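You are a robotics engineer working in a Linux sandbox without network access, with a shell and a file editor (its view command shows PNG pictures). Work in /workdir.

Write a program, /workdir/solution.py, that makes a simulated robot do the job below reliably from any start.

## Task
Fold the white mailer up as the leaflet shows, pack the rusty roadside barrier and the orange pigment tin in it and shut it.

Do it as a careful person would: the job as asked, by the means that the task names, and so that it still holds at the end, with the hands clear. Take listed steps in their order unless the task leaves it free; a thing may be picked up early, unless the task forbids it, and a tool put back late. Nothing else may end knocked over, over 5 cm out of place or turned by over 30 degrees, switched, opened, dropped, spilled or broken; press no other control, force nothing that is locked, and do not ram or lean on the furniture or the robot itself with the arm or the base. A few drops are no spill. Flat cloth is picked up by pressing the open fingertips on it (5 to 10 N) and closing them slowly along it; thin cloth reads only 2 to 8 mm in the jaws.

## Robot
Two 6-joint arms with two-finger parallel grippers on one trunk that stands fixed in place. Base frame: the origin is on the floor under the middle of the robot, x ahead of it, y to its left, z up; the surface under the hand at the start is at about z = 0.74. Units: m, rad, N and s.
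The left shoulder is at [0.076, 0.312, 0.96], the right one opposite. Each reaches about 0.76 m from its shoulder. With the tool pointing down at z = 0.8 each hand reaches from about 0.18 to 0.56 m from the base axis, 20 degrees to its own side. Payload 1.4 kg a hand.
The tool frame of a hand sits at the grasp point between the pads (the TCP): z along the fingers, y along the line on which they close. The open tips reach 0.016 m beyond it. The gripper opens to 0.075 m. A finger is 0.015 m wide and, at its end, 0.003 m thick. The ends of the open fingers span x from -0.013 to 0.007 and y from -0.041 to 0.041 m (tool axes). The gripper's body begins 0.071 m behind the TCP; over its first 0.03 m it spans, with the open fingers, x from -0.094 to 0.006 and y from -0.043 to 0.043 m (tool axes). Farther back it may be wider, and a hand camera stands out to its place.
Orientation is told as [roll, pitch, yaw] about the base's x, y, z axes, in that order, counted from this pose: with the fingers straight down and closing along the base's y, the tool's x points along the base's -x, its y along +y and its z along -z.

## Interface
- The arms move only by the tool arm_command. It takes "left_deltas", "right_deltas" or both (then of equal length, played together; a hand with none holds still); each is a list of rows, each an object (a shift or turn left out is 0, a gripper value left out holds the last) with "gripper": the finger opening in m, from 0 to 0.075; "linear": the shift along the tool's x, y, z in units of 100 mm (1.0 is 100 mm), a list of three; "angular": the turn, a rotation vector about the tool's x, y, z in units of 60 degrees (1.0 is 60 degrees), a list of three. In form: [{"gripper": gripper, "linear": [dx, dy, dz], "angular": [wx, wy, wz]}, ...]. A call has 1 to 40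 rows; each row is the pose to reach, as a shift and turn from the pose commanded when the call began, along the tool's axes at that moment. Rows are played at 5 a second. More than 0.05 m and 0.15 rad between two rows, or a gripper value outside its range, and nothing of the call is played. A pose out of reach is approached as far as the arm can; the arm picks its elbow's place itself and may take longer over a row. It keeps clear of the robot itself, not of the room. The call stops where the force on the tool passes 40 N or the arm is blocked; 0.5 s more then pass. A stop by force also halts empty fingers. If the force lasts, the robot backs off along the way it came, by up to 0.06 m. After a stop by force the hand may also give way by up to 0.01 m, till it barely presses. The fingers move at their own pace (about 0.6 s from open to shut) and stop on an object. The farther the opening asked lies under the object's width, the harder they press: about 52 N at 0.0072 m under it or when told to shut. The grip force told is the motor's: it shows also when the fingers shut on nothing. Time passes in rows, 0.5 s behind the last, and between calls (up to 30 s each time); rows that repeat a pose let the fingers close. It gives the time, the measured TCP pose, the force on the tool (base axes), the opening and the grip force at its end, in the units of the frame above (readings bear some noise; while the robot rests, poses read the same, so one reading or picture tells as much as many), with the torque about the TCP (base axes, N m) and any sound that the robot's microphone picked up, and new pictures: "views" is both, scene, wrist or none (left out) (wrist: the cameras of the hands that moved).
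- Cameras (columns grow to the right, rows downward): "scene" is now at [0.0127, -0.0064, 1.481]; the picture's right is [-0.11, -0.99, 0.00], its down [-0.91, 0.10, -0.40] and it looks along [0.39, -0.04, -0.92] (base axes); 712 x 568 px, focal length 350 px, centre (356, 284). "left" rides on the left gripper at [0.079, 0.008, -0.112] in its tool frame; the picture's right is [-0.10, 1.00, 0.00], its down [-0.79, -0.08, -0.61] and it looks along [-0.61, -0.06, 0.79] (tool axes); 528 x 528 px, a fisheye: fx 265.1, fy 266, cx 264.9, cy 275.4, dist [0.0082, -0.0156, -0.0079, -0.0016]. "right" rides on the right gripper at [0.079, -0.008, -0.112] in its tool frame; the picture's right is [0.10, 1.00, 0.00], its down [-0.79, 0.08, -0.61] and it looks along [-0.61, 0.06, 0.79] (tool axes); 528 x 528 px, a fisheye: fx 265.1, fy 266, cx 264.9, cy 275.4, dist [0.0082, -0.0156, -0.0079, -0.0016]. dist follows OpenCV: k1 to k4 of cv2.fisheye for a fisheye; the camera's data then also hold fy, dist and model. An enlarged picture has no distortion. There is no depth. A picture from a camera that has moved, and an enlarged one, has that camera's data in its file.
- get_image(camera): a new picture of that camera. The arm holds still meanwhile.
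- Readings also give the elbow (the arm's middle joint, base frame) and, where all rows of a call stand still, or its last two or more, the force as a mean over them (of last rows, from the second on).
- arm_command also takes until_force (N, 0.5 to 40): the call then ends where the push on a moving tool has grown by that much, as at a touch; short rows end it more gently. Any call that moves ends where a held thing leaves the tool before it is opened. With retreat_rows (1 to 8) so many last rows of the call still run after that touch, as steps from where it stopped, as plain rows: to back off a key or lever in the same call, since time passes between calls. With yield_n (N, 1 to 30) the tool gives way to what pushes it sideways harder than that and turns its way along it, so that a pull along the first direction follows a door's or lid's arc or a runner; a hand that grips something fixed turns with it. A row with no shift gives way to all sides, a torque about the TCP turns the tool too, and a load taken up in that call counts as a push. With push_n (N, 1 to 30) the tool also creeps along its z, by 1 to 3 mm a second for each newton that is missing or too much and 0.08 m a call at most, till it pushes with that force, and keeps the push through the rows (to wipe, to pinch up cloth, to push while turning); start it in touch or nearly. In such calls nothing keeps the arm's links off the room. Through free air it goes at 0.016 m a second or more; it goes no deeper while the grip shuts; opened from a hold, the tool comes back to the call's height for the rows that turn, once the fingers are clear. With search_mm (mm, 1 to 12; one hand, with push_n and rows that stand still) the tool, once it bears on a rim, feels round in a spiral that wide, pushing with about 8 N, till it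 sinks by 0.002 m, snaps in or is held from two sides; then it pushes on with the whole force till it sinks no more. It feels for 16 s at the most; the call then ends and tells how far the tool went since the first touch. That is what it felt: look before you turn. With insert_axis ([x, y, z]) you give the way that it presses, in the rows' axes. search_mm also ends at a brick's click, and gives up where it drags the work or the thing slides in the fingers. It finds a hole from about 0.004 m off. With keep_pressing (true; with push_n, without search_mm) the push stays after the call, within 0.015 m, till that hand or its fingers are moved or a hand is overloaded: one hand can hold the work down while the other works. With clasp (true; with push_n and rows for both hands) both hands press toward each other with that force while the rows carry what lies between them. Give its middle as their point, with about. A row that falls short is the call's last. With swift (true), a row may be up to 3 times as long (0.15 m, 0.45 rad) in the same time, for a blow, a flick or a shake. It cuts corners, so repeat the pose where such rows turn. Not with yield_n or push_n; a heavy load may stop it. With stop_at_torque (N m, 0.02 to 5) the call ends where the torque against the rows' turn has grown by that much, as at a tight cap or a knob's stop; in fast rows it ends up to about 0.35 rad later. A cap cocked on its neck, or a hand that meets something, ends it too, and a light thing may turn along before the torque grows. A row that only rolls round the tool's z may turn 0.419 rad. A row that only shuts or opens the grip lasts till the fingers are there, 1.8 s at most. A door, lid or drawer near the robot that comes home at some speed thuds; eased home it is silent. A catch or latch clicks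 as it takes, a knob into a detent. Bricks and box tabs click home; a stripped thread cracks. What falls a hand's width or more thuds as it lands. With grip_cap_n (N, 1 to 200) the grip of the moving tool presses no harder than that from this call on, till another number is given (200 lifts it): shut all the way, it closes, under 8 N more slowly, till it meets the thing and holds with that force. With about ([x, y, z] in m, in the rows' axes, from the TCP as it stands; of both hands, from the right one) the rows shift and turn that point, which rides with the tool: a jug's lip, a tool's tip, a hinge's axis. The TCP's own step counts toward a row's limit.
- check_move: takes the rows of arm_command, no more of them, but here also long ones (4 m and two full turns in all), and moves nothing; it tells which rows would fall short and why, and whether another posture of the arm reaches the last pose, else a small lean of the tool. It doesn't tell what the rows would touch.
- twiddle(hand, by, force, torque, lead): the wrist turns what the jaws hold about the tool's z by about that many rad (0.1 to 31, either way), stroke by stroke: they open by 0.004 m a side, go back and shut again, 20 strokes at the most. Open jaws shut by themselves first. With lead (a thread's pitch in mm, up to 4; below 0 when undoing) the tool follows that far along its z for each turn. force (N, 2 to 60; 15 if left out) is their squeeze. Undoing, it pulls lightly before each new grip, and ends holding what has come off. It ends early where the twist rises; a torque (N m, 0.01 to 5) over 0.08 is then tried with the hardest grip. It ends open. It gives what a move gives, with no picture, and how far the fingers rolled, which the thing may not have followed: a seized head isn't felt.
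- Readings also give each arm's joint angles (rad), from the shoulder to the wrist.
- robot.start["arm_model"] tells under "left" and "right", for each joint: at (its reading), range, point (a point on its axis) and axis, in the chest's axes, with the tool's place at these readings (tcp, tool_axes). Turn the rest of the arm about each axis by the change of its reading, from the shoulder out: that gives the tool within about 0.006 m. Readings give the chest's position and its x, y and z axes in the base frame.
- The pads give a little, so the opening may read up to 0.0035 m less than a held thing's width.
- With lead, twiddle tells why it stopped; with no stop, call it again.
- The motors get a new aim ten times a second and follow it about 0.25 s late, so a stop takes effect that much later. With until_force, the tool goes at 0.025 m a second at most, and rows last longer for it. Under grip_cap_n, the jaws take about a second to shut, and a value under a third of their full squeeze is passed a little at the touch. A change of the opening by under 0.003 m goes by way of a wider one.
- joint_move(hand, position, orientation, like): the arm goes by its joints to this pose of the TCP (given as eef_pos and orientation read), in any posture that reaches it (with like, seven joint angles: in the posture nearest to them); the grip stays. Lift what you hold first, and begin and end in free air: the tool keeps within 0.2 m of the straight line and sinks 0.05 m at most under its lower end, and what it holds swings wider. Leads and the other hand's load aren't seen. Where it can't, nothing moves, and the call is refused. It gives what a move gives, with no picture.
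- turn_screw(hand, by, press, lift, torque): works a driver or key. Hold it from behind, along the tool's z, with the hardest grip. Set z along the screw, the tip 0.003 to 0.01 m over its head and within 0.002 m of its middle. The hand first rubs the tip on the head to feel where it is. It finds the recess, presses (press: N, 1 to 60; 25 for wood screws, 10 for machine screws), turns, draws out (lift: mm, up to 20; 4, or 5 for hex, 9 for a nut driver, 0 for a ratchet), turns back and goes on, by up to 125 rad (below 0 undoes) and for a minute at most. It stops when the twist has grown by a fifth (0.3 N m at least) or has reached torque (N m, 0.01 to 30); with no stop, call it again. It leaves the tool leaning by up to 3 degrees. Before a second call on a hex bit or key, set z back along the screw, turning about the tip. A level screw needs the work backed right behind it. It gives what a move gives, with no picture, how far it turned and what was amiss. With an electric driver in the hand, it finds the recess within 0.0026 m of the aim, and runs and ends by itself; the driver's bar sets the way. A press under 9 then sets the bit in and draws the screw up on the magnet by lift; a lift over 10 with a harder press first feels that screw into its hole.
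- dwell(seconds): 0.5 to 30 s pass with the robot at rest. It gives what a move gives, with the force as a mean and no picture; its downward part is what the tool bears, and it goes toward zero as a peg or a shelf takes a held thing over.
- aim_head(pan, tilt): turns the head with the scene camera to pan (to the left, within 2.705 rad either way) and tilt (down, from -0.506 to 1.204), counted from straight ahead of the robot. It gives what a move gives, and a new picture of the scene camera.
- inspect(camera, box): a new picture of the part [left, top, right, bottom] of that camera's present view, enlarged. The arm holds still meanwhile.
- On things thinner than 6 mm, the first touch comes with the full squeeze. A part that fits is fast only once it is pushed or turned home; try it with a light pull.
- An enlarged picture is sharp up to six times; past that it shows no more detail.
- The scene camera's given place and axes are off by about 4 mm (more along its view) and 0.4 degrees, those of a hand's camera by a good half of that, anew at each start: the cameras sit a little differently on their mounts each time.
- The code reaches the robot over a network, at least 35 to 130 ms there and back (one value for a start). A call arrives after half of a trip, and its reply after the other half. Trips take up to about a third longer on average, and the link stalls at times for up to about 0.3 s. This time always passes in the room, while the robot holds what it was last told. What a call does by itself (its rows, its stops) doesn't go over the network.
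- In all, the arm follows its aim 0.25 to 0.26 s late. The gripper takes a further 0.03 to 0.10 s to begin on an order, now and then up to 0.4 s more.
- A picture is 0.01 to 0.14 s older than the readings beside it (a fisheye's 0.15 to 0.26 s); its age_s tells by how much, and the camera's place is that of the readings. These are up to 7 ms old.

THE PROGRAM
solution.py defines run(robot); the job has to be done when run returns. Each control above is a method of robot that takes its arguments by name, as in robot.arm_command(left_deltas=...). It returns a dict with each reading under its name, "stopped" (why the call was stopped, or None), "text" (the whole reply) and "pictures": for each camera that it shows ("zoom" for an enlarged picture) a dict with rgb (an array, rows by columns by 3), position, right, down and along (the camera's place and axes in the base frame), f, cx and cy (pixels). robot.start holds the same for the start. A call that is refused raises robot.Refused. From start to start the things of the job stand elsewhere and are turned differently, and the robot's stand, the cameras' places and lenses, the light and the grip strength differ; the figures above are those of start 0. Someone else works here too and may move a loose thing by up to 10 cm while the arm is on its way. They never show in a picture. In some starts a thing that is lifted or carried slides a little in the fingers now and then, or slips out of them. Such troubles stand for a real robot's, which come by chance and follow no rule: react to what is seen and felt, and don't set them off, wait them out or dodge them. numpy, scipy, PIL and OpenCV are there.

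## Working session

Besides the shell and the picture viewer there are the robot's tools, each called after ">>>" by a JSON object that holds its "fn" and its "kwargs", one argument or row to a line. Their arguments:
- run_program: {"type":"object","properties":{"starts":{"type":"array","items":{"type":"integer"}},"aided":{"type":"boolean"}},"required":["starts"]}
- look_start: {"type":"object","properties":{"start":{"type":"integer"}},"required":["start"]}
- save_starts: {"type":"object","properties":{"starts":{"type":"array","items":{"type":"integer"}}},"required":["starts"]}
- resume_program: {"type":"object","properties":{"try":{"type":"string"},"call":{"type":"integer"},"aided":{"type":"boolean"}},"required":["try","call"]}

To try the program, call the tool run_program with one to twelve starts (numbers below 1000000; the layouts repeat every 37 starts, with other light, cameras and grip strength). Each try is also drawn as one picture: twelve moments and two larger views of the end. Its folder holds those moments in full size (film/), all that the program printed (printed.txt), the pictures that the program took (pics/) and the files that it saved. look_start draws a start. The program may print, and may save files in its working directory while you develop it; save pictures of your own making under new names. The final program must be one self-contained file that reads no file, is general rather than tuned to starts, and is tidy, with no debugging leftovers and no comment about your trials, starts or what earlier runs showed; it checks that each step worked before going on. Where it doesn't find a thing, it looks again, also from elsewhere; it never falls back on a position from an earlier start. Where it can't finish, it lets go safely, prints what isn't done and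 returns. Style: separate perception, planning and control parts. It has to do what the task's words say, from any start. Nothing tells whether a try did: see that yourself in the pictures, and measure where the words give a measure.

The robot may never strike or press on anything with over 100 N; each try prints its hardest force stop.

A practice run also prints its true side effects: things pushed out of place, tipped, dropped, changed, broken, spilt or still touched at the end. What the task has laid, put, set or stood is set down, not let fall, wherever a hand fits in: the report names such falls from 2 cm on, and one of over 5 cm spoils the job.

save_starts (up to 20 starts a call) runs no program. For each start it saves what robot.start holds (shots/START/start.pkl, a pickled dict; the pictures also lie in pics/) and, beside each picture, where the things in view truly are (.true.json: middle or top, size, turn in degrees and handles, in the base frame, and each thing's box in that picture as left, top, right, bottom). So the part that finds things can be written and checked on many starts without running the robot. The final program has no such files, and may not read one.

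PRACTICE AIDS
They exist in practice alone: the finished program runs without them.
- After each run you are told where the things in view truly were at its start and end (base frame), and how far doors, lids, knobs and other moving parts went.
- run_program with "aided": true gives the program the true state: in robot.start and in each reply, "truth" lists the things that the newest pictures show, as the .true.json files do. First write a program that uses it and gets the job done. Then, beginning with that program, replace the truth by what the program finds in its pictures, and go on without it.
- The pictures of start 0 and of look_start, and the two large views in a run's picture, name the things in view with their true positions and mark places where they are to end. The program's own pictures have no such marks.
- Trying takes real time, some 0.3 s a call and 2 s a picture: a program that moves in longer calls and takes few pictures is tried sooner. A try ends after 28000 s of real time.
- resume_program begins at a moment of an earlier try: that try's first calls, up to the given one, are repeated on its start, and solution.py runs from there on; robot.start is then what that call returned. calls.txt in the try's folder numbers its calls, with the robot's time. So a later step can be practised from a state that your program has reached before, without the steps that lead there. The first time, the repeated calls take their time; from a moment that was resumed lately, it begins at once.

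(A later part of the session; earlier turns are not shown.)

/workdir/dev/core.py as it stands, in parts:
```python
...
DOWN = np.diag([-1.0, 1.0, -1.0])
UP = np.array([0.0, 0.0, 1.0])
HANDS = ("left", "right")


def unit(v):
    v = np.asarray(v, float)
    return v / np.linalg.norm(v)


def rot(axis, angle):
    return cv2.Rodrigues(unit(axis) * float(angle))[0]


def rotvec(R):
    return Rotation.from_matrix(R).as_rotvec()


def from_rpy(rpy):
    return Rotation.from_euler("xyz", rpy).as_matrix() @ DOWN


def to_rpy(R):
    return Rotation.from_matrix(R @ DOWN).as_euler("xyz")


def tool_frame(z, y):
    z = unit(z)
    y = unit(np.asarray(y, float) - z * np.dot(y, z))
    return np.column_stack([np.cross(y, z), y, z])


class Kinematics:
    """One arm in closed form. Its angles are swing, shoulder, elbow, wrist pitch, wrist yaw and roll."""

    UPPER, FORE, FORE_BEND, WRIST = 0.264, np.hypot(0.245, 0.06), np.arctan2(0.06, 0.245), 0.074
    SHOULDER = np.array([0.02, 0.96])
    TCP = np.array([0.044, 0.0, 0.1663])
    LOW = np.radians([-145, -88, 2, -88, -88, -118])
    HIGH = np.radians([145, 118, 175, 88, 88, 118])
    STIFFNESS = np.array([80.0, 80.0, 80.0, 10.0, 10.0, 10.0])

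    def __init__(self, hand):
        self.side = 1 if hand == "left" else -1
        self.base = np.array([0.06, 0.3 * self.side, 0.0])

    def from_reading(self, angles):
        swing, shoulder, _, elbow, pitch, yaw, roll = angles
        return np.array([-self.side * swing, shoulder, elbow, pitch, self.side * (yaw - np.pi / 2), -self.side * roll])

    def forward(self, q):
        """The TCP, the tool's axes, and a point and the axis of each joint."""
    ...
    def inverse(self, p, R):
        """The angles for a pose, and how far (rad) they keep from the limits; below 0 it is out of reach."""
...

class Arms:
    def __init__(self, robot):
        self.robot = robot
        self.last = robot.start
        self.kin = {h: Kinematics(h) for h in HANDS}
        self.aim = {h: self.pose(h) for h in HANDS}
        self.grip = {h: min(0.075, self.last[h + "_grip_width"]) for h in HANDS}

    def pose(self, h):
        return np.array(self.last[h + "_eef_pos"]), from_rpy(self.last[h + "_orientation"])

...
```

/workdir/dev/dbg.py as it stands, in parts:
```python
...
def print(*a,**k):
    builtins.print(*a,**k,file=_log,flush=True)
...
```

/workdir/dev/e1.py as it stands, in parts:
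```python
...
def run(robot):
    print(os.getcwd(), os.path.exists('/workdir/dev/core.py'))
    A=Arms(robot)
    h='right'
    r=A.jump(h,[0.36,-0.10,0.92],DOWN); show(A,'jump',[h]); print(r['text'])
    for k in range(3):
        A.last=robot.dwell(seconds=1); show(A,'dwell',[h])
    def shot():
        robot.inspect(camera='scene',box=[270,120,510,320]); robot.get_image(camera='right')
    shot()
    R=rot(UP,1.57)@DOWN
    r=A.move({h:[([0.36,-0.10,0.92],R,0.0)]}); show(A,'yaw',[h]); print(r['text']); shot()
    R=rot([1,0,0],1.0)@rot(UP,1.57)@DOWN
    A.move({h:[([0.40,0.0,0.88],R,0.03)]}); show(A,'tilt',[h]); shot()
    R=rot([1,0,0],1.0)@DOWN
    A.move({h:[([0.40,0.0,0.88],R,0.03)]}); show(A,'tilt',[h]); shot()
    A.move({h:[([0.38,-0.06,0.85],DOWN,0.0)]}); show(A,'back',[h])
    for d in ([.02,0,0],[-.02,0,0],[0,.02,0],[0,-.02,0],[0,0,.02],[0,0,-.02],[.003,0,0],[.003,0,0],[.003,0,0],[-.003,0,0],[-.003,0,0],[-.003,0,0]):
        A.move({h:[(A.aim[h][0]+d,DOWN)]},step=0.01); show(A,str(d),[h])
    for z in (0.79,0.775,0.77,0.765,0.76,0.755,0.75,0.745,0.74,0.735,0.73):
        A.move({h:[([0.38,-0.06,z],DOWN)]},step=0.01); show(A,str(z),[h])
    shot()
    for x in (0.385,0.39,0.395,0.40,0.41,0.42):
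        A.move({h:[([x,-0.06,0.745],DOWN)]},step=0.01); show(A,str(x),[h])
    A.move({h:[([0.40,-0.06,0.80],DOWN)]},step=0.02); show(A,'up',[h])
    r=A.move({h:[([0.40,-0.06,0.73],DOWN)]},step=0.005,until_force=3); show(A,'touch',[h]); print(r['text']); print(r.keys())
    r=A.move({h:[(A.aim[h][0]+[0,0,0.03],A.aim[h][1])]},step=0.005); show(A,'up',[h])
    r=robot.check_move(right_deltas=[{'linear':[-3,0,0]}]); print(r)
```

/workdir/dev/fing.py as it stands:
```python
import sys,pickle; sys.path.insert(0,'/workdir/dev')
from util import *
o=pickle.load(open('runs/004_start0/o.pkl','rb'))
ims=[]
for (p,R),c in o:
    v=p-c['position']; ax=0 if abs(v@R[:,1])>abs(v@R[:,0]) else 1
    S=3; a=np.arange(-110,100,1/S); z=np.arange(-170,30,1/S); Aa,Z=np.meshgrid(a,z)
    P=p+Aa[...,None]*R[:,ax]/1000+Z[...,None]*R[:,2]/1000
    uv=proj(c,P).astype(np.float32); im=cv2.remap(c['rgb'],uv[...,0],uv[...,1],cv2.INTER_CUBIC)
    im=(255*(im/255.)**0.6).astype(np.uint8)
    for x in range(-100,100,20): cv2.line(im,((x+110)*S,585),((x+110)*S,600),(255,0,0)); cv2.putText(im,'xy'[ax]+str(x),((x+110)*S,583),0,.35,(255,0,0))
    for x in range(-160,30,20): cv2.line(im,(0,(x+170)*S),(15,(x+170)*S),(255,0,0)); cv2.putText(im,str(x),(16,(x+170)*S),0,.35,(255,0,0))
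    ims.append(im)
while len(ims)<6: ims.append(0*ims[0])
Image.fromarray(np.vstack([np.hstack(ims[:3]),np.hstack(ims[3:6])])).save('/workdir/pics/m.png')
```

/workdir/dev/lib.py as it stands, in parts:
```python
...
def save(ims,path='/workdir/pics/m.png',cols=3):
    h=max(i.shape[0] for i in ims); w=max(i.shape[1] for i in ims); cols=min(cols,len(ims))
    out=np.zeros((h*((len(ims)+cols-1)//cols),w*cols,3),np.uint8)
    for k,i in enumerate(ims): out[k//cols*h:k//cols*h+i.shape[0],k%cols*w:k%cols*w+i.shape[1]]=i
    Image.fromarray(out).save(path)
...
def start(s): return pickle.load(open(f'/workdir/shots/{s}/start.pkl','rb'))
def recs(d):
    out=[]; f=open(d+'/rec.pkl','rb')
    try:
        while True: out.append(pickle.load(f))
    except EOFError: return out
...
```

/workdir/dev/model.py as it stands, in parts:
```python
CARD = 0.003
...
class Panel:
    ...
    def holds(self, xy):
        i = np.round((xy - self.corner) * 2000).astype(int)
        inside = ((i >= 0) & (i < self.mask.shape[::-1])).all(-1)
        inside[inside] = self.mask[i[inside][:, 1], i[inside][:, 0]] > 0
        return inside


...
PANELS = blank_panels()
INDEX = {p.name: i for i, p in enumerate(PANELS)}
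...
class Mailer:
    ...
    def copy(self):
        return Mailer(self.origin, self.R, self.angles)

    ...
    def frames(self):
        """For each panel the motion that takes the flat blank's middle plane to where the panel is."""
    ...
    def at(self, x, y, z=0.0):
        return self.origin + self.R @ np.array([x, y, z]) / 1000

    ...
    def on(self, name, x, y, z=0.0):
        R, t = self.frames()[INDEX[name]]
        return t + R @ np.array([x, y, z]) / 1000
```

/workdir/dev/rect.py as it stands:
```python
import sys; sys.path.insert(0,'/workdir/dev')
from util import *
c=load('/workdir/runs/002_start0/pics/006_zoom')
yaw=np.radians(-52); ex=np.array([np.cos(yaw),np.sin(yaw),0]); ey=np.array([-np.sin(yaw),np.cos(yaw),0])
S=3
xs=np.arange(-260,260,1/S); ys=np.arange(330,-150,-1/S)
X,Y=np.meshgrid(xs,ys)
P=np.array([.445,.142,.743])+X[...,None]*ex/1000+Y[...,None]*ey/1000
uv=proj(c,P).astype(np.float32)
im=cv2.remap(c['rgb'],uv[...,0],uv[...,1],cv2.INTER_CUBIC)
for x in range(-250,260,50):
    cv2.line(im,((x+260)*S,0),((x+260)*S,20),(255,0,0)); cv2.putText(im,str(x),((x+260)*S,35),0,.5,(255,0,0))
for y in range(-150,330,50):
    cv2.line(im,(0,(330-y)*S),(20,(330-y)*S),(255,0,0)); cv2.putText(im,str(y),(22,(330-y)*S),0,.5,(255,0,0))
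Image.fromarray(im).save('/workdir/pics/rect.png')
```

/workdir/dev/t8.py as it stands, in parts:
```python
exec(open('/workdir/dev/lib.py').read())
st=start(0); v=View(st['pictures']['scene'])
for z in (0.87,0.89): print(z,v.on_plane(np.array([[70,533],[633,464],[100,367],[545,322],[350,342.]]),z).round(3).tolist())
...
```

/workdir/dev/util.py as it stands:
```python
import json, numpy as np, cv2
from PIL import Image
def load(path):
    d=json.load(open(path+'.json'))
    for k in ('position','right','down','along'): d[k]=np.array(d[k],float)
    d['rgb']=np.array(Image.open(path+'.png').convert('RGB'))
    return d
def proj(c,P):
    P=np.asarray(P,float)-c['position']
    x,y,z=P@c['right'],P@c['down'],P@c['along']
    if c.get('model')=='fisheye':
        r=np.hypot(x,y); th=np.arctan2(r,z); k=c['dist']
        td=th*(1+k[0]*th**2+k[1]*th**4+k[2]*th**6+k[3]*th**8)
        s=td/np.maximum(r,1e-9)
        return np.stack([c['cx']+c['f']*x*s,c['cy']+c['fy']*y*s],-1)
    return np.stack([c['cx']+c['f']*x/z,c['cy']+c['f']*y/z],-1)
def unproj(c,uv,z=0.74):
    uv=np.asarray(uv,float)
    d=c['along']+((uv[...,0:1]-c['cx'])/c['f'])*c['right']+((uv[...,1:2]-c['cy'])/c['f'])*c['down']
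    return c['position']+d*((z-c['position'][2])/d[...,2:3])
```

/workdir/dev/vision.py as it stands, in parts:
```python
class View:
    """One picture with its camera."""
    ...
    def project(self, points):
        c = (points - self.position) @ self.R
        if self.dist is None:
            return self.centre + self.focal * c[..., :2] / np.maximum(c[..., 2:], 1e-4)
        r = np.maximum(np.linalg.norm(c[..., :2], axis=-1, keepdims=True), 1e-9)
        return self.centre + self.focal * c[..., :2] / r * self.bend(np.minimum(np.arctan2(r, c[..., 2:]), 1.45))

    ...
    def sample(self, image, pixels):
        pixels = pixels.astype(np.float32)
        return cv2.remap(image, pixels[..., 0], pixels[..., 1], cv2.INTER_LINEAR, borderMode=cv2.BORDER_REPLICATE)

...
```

```bash
cd /workdir; cat > dev/t10.py <<'E'
exec(open('/workdir/dev/lib.py').read())
for d in ('runs/019_start11','runs/019_start15'):
  rs=[x for x in recs(d) if x['kind']=='play']
  for h in HANDS:
    k=Kinematics(h); L=[x for x in rs if h in x['moved']]
    Q=np.array([k.from_reading(x['r'][h+'_joint angles']) for x in L])
    A=np.array([k.inverse(*x['aim'][h])[0] for x in L])
    Qm=np.array([k.inverse(np.array(x['r'][h+'_eef_pos']),from_rpy(x['r'][h+'_orientation']))[0] for x in L])
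    E=np.degrees(Qm-A)[1:]; D=np.degrees(np.diff(A,axis=0))
    p0,R0,pts,ax=k.forward(Q)
    masses=[(1.5,(pts[:,1]+pts[:,2])/2,1),(1.0,(pts[:,2]+pts[:,3])/2,2),(0.5,pts[:,3],2),(0.4,pts[:,4],3),(0.9,pts[:,4]+R0@np.array([0,0,0.07]),5)]
    G=np.zeros_like(Q)
    for mm,c,j in masses: G[:,:j+1]+=(np.cross(ax,c[:,None]-pts)@np.array([0,0,-9.81*mm]))[:,:j+1]
    print(d,h,'ik-vs-read',np.degrees(Qm-Q).mean(0).round(2),np.degrees(Qm-Q).std(0).round(2))
    for j in range(6):
        X=np.c_[np.sign(D[:,j]),G[1:,j],np.ones(len(D))]; ok=np.abs(D[:,j])>3
        c=np.linalg.lstsq(X[ok],E[ok,j],rcond=None)[0]
        print('  j',j,'std',E[:,j].std().round(2),'mean',E[:,j].mean().round(2),'coef',c.round(2),'res',(E[ok,j]-X[ok]@c).std().round(2),'G',G[:,j].mean().round(1),G[:,j].std().round(1))
E
python3 dev/t10.py; head -c 1500 runs/019_start11/calls.txt; grep -i -m3 "stopped" runs/01[5-8]*/calls.txt | head
```

```text
runs/019_start11 left ik-vs-read [-0.01 -0.01  0.02 -0.02  0.01 -0.  ] [0.05 0.04 0.06 0.06 0.04 0.06]
  j 0 std 0.12 mean -0.04 coef [-0.09  0.   -0.03] res 0.08 G 0.0 0.0
  j 1 std 0.43 mean 0.01 coef [-0.42 -0.   -0.  ] res 0.11 G 9.0 2.3
  j 2 std 0.45 mean -0.02 coef [-0.32 -0.04  0.17] res 0.32 G 5.0 0.6
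  j 3 std 0.27 mean -0.06 coef [-0.03  0.25 -0.08] res 0.26 G -0.1 0.3
  j 4 std 0.25 mean 0.04 coef [-0.22  0.12  0.06] res 0.1 G 0.1 0.2
  j 5 std 0.24 mean -0.05 coef [-0.18 -0.   -0.03] res 0.17 G 0.0 0.0
runs/019_start11 right ik-vs-read [ 0.01 -0.01  0.   -0.02  0.01  0.01] [0.03 0.06 0.08 0.08 0.05 0.05]
  j 0 std 0.13 mean -0.01 coef [-0.04  0.   -0.02] res 0.1 G 0.0 0.0
  j 1 std 0.5 mean -0.05 coef [-0.51  0.04 -0.43] res 0.24 G 12.0 1.4
  j 2 std 0.55 mean 0.06 coef [-0.49 -0.31  1.78] res 0.37 G 5.6 0.4
  j 3 std 0.42 mean -0.05 coef [-0.22  0.15 -0.12] res 0.35 G 0.3 0.3
  j 4 std 0.27 mean -0.03 coef [-0.15  0.58  0.01] res 0.13 G -0.1 0.2
  j 5 std 0.29 mean -0.04 coef [-0.26 -0.   -0.02] res 0.14 G 0.0 0.0
runs/019_start15 left ik-vs-read [-0.01 -0.02  0.01 -0.01  0.01 -0.01] [0.04 0.06 0.11 0.08 0.04 0.05]
  j 0 std 0.15 mean -0.01 coef [ 0.    0.   -0.04] res 0.14 G 0.0 0.0
  j 1 std 0.43 mean 0.06 coef [-0.4 -0.   0.1] res 0.17 G 11.3 1.7
  j 2 std 0.29 mean 0.04 coef [-0.22 -0.25  1.38] res 0.24 G 5.4 0.4
  j 3 std 0.26 mean -0.09 coef [-0.08  0.23 -0.07] res 0.24 G -0.0 0.3
  j 4 std 0.32 mean 0.03 coef [-0.25  0.38 -0.02] res 0.13 G 0.1 0.2
  j 5 std 0.29 mean 0.02 coef [-0.25 -0.    0.02] res 0.15 G -0.0 0.0
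runs/019_start15 right ik-vs-read [ 0.    0.01 -0.03  0.03 -0.01 -0.02] [0.04 0.06 0.11 0.1  0.05 0.06]
  j 0 std 0.15 mean 0.03 coef [-0.07  0.    0.04] res 0.14 G 0.0 0.0
  j 1 std 0.4 mean -0.05 coef [-0.38  0.02 -0.32] res 0.16 G 11.8 1.6
  j 2 std 0.46 mean 0.09 coef [-0.31 -0.01  0.2 ] res 0.37 G 5.7 0.4
  j 3 std 0.35 mean 0.0 coef [-0.08  0.3  -0.13] res 0.32 G 0.3 0.3
  j 4 std 0.3 mean -0.06 coef [-0.15  0.74 -0.04] res 0.13 G 0.0 0.2
  j 5 std 0.24 mean 0.03 coef [-0.22  0.    0.02] res 0.09 G -0.0 0.0
1 1.8 s joint_move
2 3.5 s joint_move
3 5.2 s joint_move
4 5.9 s arm_command
5 6.0 s get_image
6 7.4 s joint_move
7 8.2 s arm_command
8 8.2 s get_image
9 9.3 s joint_move
10 10.1 s arm_command
11 10.1 s get_image
12 11.7 s joint_move
13 12.4 s arm_command
14 12.5 s get_image
15 14.0 s joint_move
16 14.7 s arm_command
17 14.8 s get_image
18 16.4 s joint_move
19 17.1 s arm_command
20 17.2 s get_image
21 18.5 s joint_move
22 19.3 s arm_command
23 19.3 s get_image
24 20.4 s joint_move
25 21.1 s arm_command
26 21.2 s get_image
27 23.0 s joint_move
28 23.7 s arm_command
29 23.8 s get_image
30 25.1 s joint_move
31 25.9 s arm_command
32 25.9 s get_image
33 27.2 s joint_move
34 27.9 s arm_command
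35 28.0 s get_image
36 29.6 s joint_move
37 30.3 s arm_command
38 30.4 s get_image
39 31.8 s joint_move
40 32.6 s arm_command
41 32.6 s get_image
42 33.9 s joint_move
43 34.7 s arm_command
44 34.8 s get_image
45 35.9 s joint_move
46 36.6 s arm_command
47 36.7 s get_image
48 37.7 s joint_move
49 38.5 s arm_command
50 38.5 s get_image
51 40.1 s joint_move
52 40.8 s arm_command
53 40.9 s get_image
54 42.3 s joint_move
55 43.1 s arm_command
56 43.1 s get_image
57 44.4 s joint_move
58 45.1 s arm_command
59 45.2 s get_image
60 46.2 s joint_move
61 47.0 s arm_command
62 47.0 s get_image
63 48.4 s joint_move
64 49.1 s arm_command
65 49.2 s get_image
66 50.7 s joint_move
67 51.4 s arm_command
68 51.5 s get_image
69 53.4 s joint_move
70 55.5 s joint_move
71 56.2 s arm_command
72 56.2 s get_image
73 57.
```

```bash
cd /workdir; cat > dev/t11.py <<'E'
exec(open('/workdir/dev/lib.py').read())
from scipy.optimize import least_squares
rng=np.random.default_rng(0)
for d in ('runs/019_start11','runs/019_start15'):
  rs=[x for x in recs(d) if x['kind']=='look']
  for h in HANDS:
    k=Kinematics(h); L=[x for x in rs if x['h']==h]
    Q=np.array([k.from_reading(x['r'][h+'_joint angles']) for x in L])
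    Pr=np.array([x['r'][h+'_eef_pos'] for x in L]); Rr=np.array([from_rpy(x['r'][h+'_orientation']) for x in L])
    Q=k.inverse(Pr,Rr)[0]
    Pt=Pr+np.array([x['off'][0] for x in L]); Rt=np.array([x['off'][1] for x in L])@Rr
    p0,R0,pts,ax=k.forward(Q)
    G=np.cross(ax,(pts[:,4]+R0@np.array([0,0,0.07]))[:,None]-pts)@np.array([0,0,-9.81*0.9])
    def res(x,fl):
        p,R,_,_=k.forward(Q+x[:6]+fl*G)
        p=p+R@x[6:9]; R=R@cv2.Rodrigues(x[9:12])[0]
        W=rot(UP,x[14]); c=np.array([0.4,0.1,0]); p=(p-c)@W.T+c+np.r_[x[12:14],0]; R=W@R
        return np.hstack([(p-Pt)*1000,np.degrees(rotvec(R@Rt.transpose(0,2,1)))*3])
    pri=np.r_[[0.02]*3,[0.08]*3,0.0005,0.0005,0.003,[0.005]*3,0.005,0.005,0.02]
    for fl in (0,0.008,0.013):
      fl=np.array([0,0,0,fl,fl,fl]); out=[]
      for n in (3,5,8,22):
        es=[]
        for t in range(1 if n==22 else 8):
            idx=rng.permutation(len(Q))[:n]
            s=least_squares(lambda x:np.r_[res(x,fl)[idx].ravel(),x/pri],np.zeros(15),loss='soft_l1'); es.append(res(s.x,fl))
        e=np.vstack(es); out.append(f"n{n} {np.sqrt((e[:,:3]**2).mean(0)).round(1)}")
      print(d[-2:],h[0],fl[3],*out,(s.x[6:9]*1000).round(1),(L[-1]['mount'][h]*1000).round(1))
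E
python3 dev/t11.py
```

```text
11 l 0 n3 [1.2 1.  1.9] n5 [1.  1.  1.6] n8 [0.8 0.9 1.6] n22 [0.7 0.9 1.5] [-0.   0.2 -2.2] [-1.5  1.8  2.2]
11 l 0.008 n3 [0.9 1.2 1.9] n5 [0.6 0.9 1.7] n8 [0.6 1.  1.8] n22 [0.4 0.9 1.6] [-0.   0.3 -1. ] [-1.5  1.8  2.2]
11 l 0.013 n3 [0.7 1.1 2.1] n5 [0.6 1.  1.7] n8 [0.5 1.  1.6] n22 [0.4 0.9 1.6] [-0.   0.3 -0.3] [-1.5  1.8  2.2]
11 r 0 n3 [1.8 1.5 1.3] n5 [1.5 1.4 1.2] n8 [1.3 1.2 1.3] n22 [1.1 0.8 1.2] [ 1.2  1.  -4.2] [-3.4  1.3  8.4]
11 r 0.008 n3 [1.7 1.6 1.5] n5 [1.4 1.3 1.4] n8 [1.2 1.  1.3] n22 [1.  0.8 1.2] [ 1.1  1.2 -3.4] [-3.4  1.3  8.4]
11 r 0.013 n3 [1.6 1.5 1.5] n5 [1.5 1.3 1.5] n8 [1.2 1.  1.3] n22 [1.  0.8 1.3] [ 1.1  1.3 -2.9] [-3.4  1.3  8.4]
15 l 0 n3 [1.7 1.7 1. ] n5 [1.1 1.6 0.8] n8 [1.1 1.4 0.9] n22 [0.9 1.3 0.8] [ 0.   0.2 -4.6] [ 0.7 -0.   2.6]
15 l 0.008 n3 [1.2 1.6 0.9] n5 [1.  1.4 0.8] n8 [0.9 1.4 0.7] n22 [0.8 1.2 0.7] [ 0.   0.3 -3.5] [ 0.7 -0.   2.6]
15 l 0.013 n3 [1.1 1.5 0.9] n5 [1.1 1.4 0.7] n8 [0.8 1.4 0.7] n22 [0.7 1.2 0.7] [ 0.   0.3 -2.8] [ 0.7 -0.   2.6]
15 r 0 n3 [2.2 2.  1.7] n5 [2.  1.5 1.7] n8 [1.6 1.3 1.6] n22 [1.5 1.1 1.5] [ 1.2  0.3 -2.1] [-0.5 -1.4  0.6]
15 r 0.008 n3 [1.9 1.8 1.8] n5 [1.9 1.6 1.6] n8 [1.6 1.3 1.7] n22 [1.4 1.1 1.5] [ 1.2  0.4 -1.3] [-0.5 -1.4  0.6]
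15 r 0.013 n3 [1.9 1.8 1.7] n5 [1.6 1.5 1.7] n8 [1.4 1.3 1.6] n22 [1.3 1.1 1.5] [ 1.2  0.4 -0.8] [-0.5 -1.4  0.6]
```

```bash
cd /workdir; mkdir -p dev/old; mv dev/e[1-8].py dev/t[1-8].py dev/fing.py dev/rect.py dev/old/; cp dev/core.py dev/dbg.py dev/old/
python3 - <<'E'
s=open('/workdir/dev/core.py').read()
s=s[:s.index('\n\nclass Arms:')]
s=s.replace('''HANDS = ("left", "right")
''','''HANDS = ("left", "right")
MM = 0.001
TABLE = 0.74
OPEN = 75.0
''')
s=s.replace('''    return v / np.linalg.norm(v)
''','''    return v / np.linalg.norm(v, axis=-1, keepdims=True)


def column(v):
    return np.asarray(v, float)[..., None]


def vector(*parts):
    return np.stack(np.broadcast_arrays(*parts), -1).astype(float)


def sind(degrees):
    return np.sin(np.radians(degrees))


def cosd(degrees):
    return np.cos(np.radians(degrees))


def turned(R, v):
    return np.einsum("...ij,...j->...i", R, v)
''')
s=s.replace('''def from_rpy(rpy):
    return Rotation.from_euler("xyz", rpy).as_matrix() @ DOWN


def to_rpy(R):
    return Rotation.from_matrix(R @ DOWN).as_euler("xyz")
''','''def from_rpy(rpy):
    return Rotation.from_euler("xyz", rpy).as_matrix() @ DOWN


def to_rpy(R):
    return Rotation.from_matrix(R @ DOWN).as_euler("xyz")
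''')
s=s.replace('''    y = unit(np.asarray(y, float) - z * np.dot(y, z))
    return np.column_stack([np.cross(y, z), y, z])
''','''    y = unit(y - z * np.sum(y * z, -1, keepdims=True))
    return np.stack(np.broadcast_arrays(np.cross(y, z), y, z), -1)
''')
s=s.replace('''    STIFFNESS = np.array([80.0, 80.0, 80.0, 10.0, 10.0, 10.0])
''','''    STIFFNESS = np.array([80.0, 80.0, 80.0, 10.0, 10.0, 10.0])
    FLEX = np.array([0.0, 0.0, 0.0, 0.012, 0.012, 0.012])
    FRICTION = np.radians([0.08, 0.42, 0.33, 0.18, 0.2, 0.22])
''')
s+='''

    def torques(self, q, point, force):
        """What a force at a point of the tool (tool axes, from the TCP) does to each joint."""
        p, R, points, axes = self.forward(q)
        return np.cross(axes, (p + turned(R, point))[..., None, :] - points) @ force

    def sag(self, q):
        return self.FLEX * self.torques(q, np.array([-0.044, 0.0, -0.096]), -8.8 * UP)
'''
open('/workdir/dev/core.py','w').write(s)
E
cat > dev/plan.py <<'E'


def hand_balls():
    """Balls that fill the hand, in tool axes: x, y, z, radius, and the finger (-1 or 1) that each rides on."""
    balls = []
    for depth, count in ((1.5, 2), (8, 3), (16, 3), (25, 4), (36, 4), (48, 4), (62, 5), (76, 5)):
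        radius = 1.5 + depth / 8
        far = np.interp(depth, (0, 56, 71), (-5, -55, -95))
        balls += [(x, s * radius, 16 - depth, radius, s) for s in (-1, 1)
                  for x in np.linspace(7 - radius, far + 1.4 * radius, count)]
    balls += [(x, y, -86, 17, 0) for x in (-81, -57, -33, -9) for y in (-31, 0, 31)]
    balls += [(-44, 0, z, 33, 0) for z in (-115, -140)]
    balls += [(x, 0, -95 - 0.4 * x, 10, 0) for x in (15, 32, 49, 66)] + [(85, 0, -125, 21, 0)]
    return np.array(balls) * [MM, MM, MM, MM, 1]


HAND = hand_balls()
LINKS = np.array([(4.0, 0.04), (3.5, 0.04), (3.0, 0.042), (2.75, 0.04), (2.5, 0.042), (2.25, 0.048), (2.0, 0.06),
                  (1.7, 0.045)])
RADII = np.r_[HAND[:, 3], LINKS[:, 1]]
FINGERS = np.r_[HAND[:, 4] != 0, np.zeros(len(LINKS), bool)]
SLACK = np.where(FINGERS, 0.006, 0.016)


def arm_balls(kin, q, opening):
    p, R, points, _ = kin.forward(q)
    local = HAND[:, :3] + HAND[:, 4:] * [0, opening * MM / 2, 0]
    near, share = np.floor(LINKS[:, 0]).astype(int), LINKS[:, :1] % 1
    links = points[..., near, :] * (1 - share) + points[..., near + 1, :] * share
    return np.concatenate([p[..., None, :] + local @ np.swapaxes(R, -1, -2), links], -2)


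def panel_fields():
    """For each panel the distance to its outline on a millimetre grid round its middle."""
    grid = np.stack(np.meshgrid(np.arange(-160, 161), np.arange(-160, 161), indexing="ij"), -1) * MM
    middles = np.array([np.r_[(p.outline.min(0) + p.outline.max(0)) / 2, 0] for p in PANELS])
    fields = [cv2.distanceTransform((~p.holds(grid + m[:2])).astype(np.uint8), cv2.DIST_L2, 5) * MM
              for p, m in zip(PANELS, middles)]
    return middles, np.array(fields)


MIDDLES, FIELDS = panel_fields()


def card_gaps(mailer, points):
    """The distance of each point from each panel."""
    R, t = (np.array(v) for v in zip(*mailer.frames()))
    local = (points @ R - (np.einsum("pi,pij->pj", t, R) + MIDDLES)[:, None]).astype(np.float32)
    i = np.clip(local[..., :2] * 1000 + 160.5, 0, 320).astype(np.int32)
    aside = FIELDS[np.arange(len(PANELS))[:, None], i[..., 0], i[..., 1]]
    return np.hypot(aside, np.maximum(np.abs(local[..., 2]) - CARD / 2, 0))


class Block:
    """An upright box."""

    def __init__(self, centre, size, yaw=0.0):
        self.centre, self.half, self.yaw = np.array(centre, float), np.array(size, float) / 2, yaw
        self.R = rot(UP, yaw)

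    def gaps(self, points):
        beyond = np.abs((points - self.centre) @ self.R) - self.half
        return np.linalg.norm(np.maximum(beyond, 0), axis=-1) + np.minimum(beyond.max(-1), 0)


TRUNK = [Block((0.045, 0, 0.66), (0.23, 0.82, 0.46)), Block((0, 0, 1.2), (0.14, 0.14, 0.7)),
         Block((0.06, 0.3, 0.93), (0.13, 0.13, 0.16)), Block((0.06, -0.3, 0.93), (0.13, 0.13, 0.16))]


class Step:
    """A point of the tool (tip: mm, tool axes) at a place, with the push it gives there and the mailer's state."""

    def __init__(self, place, R, tip, opening, mailer, touch=(), push=(0, 0, 0), speed=0.05):
        self.R, self.tip, self.opening, self.mailer = R, np.asarray(tip, float) * MM, opening, mailer
        self.p = place - turned(R, self.tip)
        self.touch, self.push, self.speed = touch, np.asarray(push, float), speed


class Room:
    """What the hands must keep clear of."""

    def __init__(self):
        self.blocks = {}

    def gaps(self, balls, mailer, touch=(), others=None):
        """How far each ball keeps from everything, in units of its slack."""
        gap = balls[..., 2] - TABLE + np.where(FINGERS & ("table" in touch), 1.0, 0.0)
        for name, block in self.blocks.items():
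            gap = np.minimum(gap, block.gaps(balls) + np.where(FINGERS & (name in touch), 1.0, 0.0))
        for block in TRUNK:
            gap[..., :-2] = np.minimum(gap[..., :-2], block.gaps(balls[..., :-2, :]))
        if mailer is not None:
            card = card_gaps(mailer, balls.reshape(-1, 3)).reshape((-1,) + balls.shape[:-1])
            card[[INDEX[name] for name in touch if name in INDEX]] += FINGERS
            gap = np.minimum(gap, card.min(0))
        if others is not None:
            centres, radii = others
            flat = balls.reshape(-1, 3)
            apart = np.sum(flat ** 2, 1)[:, None] + np.sum(centres ** 2, 1) - 2 * flat @ centres.T
            gap = np.minimum(gap, (np.sqrt(np.maximum(apart, 0)) - radii - 0.008).min(1).reshape(gap.shape))
        return (gap - RADII) / SLACK


def steps_of(stroke):
    return [step for part in stroke.values() for step in part]


class Planner:
    def __init__(self, room):
        self.room = room
        self.kin = {hand: Kinematics(hand) for hand in HANDS}
        self.random = np.random.default_rng(0)

    def swept(self, hand, steps):
        """The balls of an arm all along its steps, as an obstacle for the other arm."""
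        kin = self.kin[hand]
        keep = ~FINGERS | (np.arange(len(RADII)) % 3 == 0)
        balls = [arm_balls(kin, kin.inverse(s.p, s.R)[0], s.opening)[keep] for s in steps]
        return np.concatenate(balls), np.tile(RADII[keep], len(steps))

    def judge(self, hand, steps, cost, others, shortlist):
        """Adds what the joint limits and the gaps cost; only the most hopeful few are checked for gaps."""
        kin, count = self.kin[hand], len(cost)
        p = np.stack([np.broadcast_to(s.p, (count, 3)) for s in steps])
        R = np.stack([np.broadcast_to(s.R, (count, 3, 3)) for s in steps])
        q, margin = kin.inverse(p, R)
        leap = np.abs(np.diff(q, axis=0)).max((0, 2)) > 1.5 if len(steps) > 1 else False
        margin = np.where(leap, -1.0, margin.min(0))
        cost = cost + 10 * np.maximum(1 - margin / 0.2, 0) ** 2 + 100 * (margin < 0.01)
        order = np.argsort(cost)[:shortlist]
        gap = np.min([self.room.gaps(arm_balls(kin, q[i, order], s.opening), s.mailer, s.touch, others)
                      for i, s in enumerate(steps)], 0)
        crowding = np.maximum(1 - gap, 0) ** 2
        return order, cost[order] + 10 * crowding.max(1) + 10 * crowding.mean(1) + 100 * (gap.min(1) < 0)

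    def choose(self, hand, build, ranges, others=None, rounds=5):
        """The best values for build(**values); a range is (low, high) or (low, high, liked, how far off costs 1).

        Gives the cost and the values. From a cost of 100 on, the stroke can't be done.
        """
        low, high, liked, leeway = np.array([(*r, 0, np.inf)[:4] for r in ranges.values()], float).T
        values = self.random.uniform(low, high, (600, len(low)))
        for i in range(rounds):
            cost = np.sum(((values - liked) / leeway) ** 2, 1)
            steps = steps_of(build(**dict(zip(ranges, values.T))))
            order, cost = self.judge(hand, steps, cost, others, 40 if i else 150)
            best = values[order[np.argsort(cost)[:5]]]
            mutants = best[self.random.integers(0, 5, 35)] + self.random.normal(size=(35, len(low))) * (
                high - low) * 0.15 * 0.6 ** i
            values = np.vstack([best, np.clip(mutants, low, high)])
        return cost.min(), dict(zip(ranges, best[0]))

    def route(self, hand, start, goal, opening, mailer, others):
        """Joint angles to pass through on a free way from start to goal, or None."""
        kin = self.kin[hand]

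        def gaps(q):
            return self.room.gaps(arm_balls(kin, q, opening), mailer, (), others).min(-1)

        def free(way):
            for a, b in zip(way[:-1], way[1:]):
                q = np.linspace(a, b, int(np.abs(b - a).max() / 0.035) + 2)
                need = np.minimum(0.8, np.minimum(*(g - 0.2 + np.abs(q - end).max(1) * 10 for g, end in ends)))
                if (gaps(q) < need).any():
                    return False
            return True
        ends = [(gaps(q), q) for q in (start, goal)]
        if free([start, goal]):
            return [goal]
        for count, scatter in ((1, 0.2), (2, 0.2), (1, 0.5), (2, 0.4), (2, 0.7)):
            share = self.random.uniform(0, 1, (300, 1, 1)) if count == 1 else np.array([[[0.05], [0.95]]])
            vias = start + share * (goal - start) + self.random.normal(size=(300, count, 6)) * scatter
            vias = np.clip(vias, kin.LOW + 0.1, kin.HIGH - 0.1)
            vias = vias[(gaps(vias) > 1.5).all(1) & (vias[..., 2] > 0.6).all(1)]
            ways = [np.vstack([start, via, goal]) for via in vias]
            ways.sort(key=lambda way: np.linalg.norm(np.diff(way, axis=0) * [2, 2, 2, 1, 1, 0.5], axis=1).sum())
            for way in ways[:50]:
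                if free(way):
                    return list(way[1:])
        return None
E
cat > dev/ctrl.py <<'E'


class Arm:
    """What is known of one arm: its errors, its last command and the true angles that this aims at."""

    def __init__(self, hand, reading):
        self.hand, self.kin = hand, Kinematics(hand)
        self.offsets, self.mount, self.mount_turn = np.zeros(6), np.zeros(3), np.zeros(3)
        self.trim, self.drag, self.torque, self.shift = np.zeros(6), np.zeros(6), np.zeros(6), np.zeros(3)
        self.read(reading)
        self.aim, self.target, self.opening, self.adrift = self.pose, self.angles(), min(self.width, OPEN), True

    def read(self, reading):
        self.pose = np.array(reading[self.hand + "_eef_pos"]), from_rpy(reading[self.hand + "_orientation"])
        self.measured = self.kin.inverse(*self.pose)[0]
        self.width = reading[self.hand + "_grip_width"] / MM
        self.force = np.array(reading[self.hand + "_force"])

    def angles(self):
        return self.measured + self.offsets + self.kin.sag(self.measured) - self.kin.FLEX * self.torque

    def place(self, tip=(0, 0, 0)):
        p, R = self.kin.forward(self.angles())[:2]
        return p + self.shift + R @ tip * MM

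    def command(self, q, torque):
        """The pose to ask for, so that the soft joints come to rest at q under this load."""
        self.drag = np.clip(self.drag + (q - self.target) / 0.002, -1, 1)
        self.target, self.torque = q, torque
        give = torque * (1 / self.kin.STIFFNESS + self.kin.FLEX) + self.kin.FRICTION * self.drag + self.trim
        return self.kin.forward(q - self.offsets - self.kin.sag(q - self.offsets) + give)[:2]

    def goal(self, step):
        q = self.kin.inverse(step.p - self.shift, step.R)[0]
        return q, self.kin.torques(q, step.tip, step.push), step.opening, step.speed


class Hands:
    """Plays steps on the arms."""

    def __init__(self, robot):
        self.robot, self.reply = robot, robot.start
        self.arms = {hand: Arm(hand, robot.start) for hand in HANDS}

    def __getitem__(self, hand):
        return self.arms[hand]

    def play(self, rows, **options):
        """Rows are (position, axes, opening) for each hand. Tells whether all of them ran."""
        for first in range(0, len(next(iter(rows.values()))), 40):
            for hand, poses in rows.items():
                p0, R0 = self[hand].aim
                options[hand + "_deltas"] = [
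                    {"gripper": float(opening * MM), "linear": (R0.T @ (p - p0) * 10).tolist(),
                     "angular": (rotvec(R0.T @ R) * 3 / np.pi).tolist()} for p, R, opening in poses[first:first + 40]]
            self.reply = self.robot.arm_command(**options)
            for arm in self.arms.values():
                arm.read(self.reply)
            for hand, poses in rows.items():
                *self[hand].aim, self[hand].opening = poses[first:first + 40][-1]
            if self.reply["stopped"]:
                for hand in rows:
                    arm = self[hand]
                    arm.torque = np.zeros(6)
                    arm.aim, arm.target, arm.adrift = arm.pose, arm.angles(), True
                return False
        return True

    def run(self, goals, **options):
        """Goals are (angles, torques, opening, speed), as many for each hand."""
        rows = {hand: [] for hand in goals}
        for legs in zip(*goals.values()):
            count = 1
            for hand, (q, torque, _, speed) in zip(goals, legs):
                arm = self[hand]
                ends = np.array([arm.target + arm.torque / arm.kin.STIFFNESS, q + torque / arm.kin.STIFFNESS])
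                p, R = arm.kin.forward(np.linspace(*ends, 9))[:2]
                shift = 8 * np.linalg.norm(np.diff(p, axis=0), axis=1).max()
                turn = 8 * np.linalg.norm(rotvec(R[1:] @ R[:-1].transpose(0, 2, 1)), axis=1).max()
                count = max(count, int(np.ceil(max(shift / (0.2 * speed), turn / min(0.12, 2 * speed)))))
            for hand, (q, torque, opening, _) in zip(goals, legs):
                arm = self[hand]
                for qi, ti in zip(np.linspace(arm.target, q, count + 1)[1:],
                                  np.linspace(arm.torque, torque, count + 1)[1:]):
                    rows[hand].append((*arm.command(qi, ti), opening))
        return self.play(rows, **options)

    def follow(self, hand, steps, **options):
        return self.run({hand: [self[hand].goal(step) for step in steps]}, **options)

    def travel(self, hand, way, opening):
        """Goes through free air by these joint angles."""
        arm = self[hand]
        arm.trim = np.zeros(6)
        done = self.run({hand: [(q, np.zeros(6), opening, 0.18) for q in way]})
        if done and (arm.adrift or np.abs(arm.angles() - arm.target).max() > 0.03):
            arm.aim, arm.adrift = arm.kin.forward(arm.measured + arm.kin.FRICTION * arm.drag)[:2], False
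            arm.target = arm.angles()
            done = self.run({hand: [(way[-1], np.zeros(6), opening, 0.18)]})
        return done

    def settle(self, hand, within=0.001):
        """Works off what the joints' friction leaves of the last move in free air."""
        arm = self[hand]
        for _ in range(3):
            miss = arm.target - arm.angles()
            if np.linalg.norm(arm.kin.forward(arm.target)[0] + arm.shift - arm.place()) < within:
                break
            off = np.abs(miss) > 0.0012
            arm.trim = arm.trim + 0.8 * np.clip(miss, -0.02, 0.02) * off
            arm.drag = np.where(off, np.clip(arm.drag + 1.2 * np.sign(miss), -1, 1), arm.drag)
            self.play({hand: [(*arm.command(arm.target, arm.torque), arm.opening)]})

    def squeeze(self, hand, opening, force=200):
        """Moves the fingers alone and gives the width that they come to."""
        self.play({hand: [(*self[hand].aim, opening)] * 2}, grip_cap_n=force)
        return self[hand].width
E
```

```text
(no output)
```

```bash
cd /workdir
cat > dev/t12.py <<'E'
exec(open('/workdir/dev/lib.py').read())
ims=[]
for s in (0,2,4,5,7,9,12,14,16,17,18,19):
    v=View(start(s)['pictures']['scene'])
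    X,Y=np.meshgrid(np.arange(0.95,0.05,-0.003),np.arange(0.75,-0.6,-0.003),indexing='ij')
    im=v.sample(v.rgb,v.project(vector(X,Y,TABLE))).copy()
    cv2.putText(im,str(s),(5,20),0,.7,(255,255,0),2); ims.append(im)
save(ims,cols=4)
E
python3 dev/t12.py
```

```text
(no output)
```

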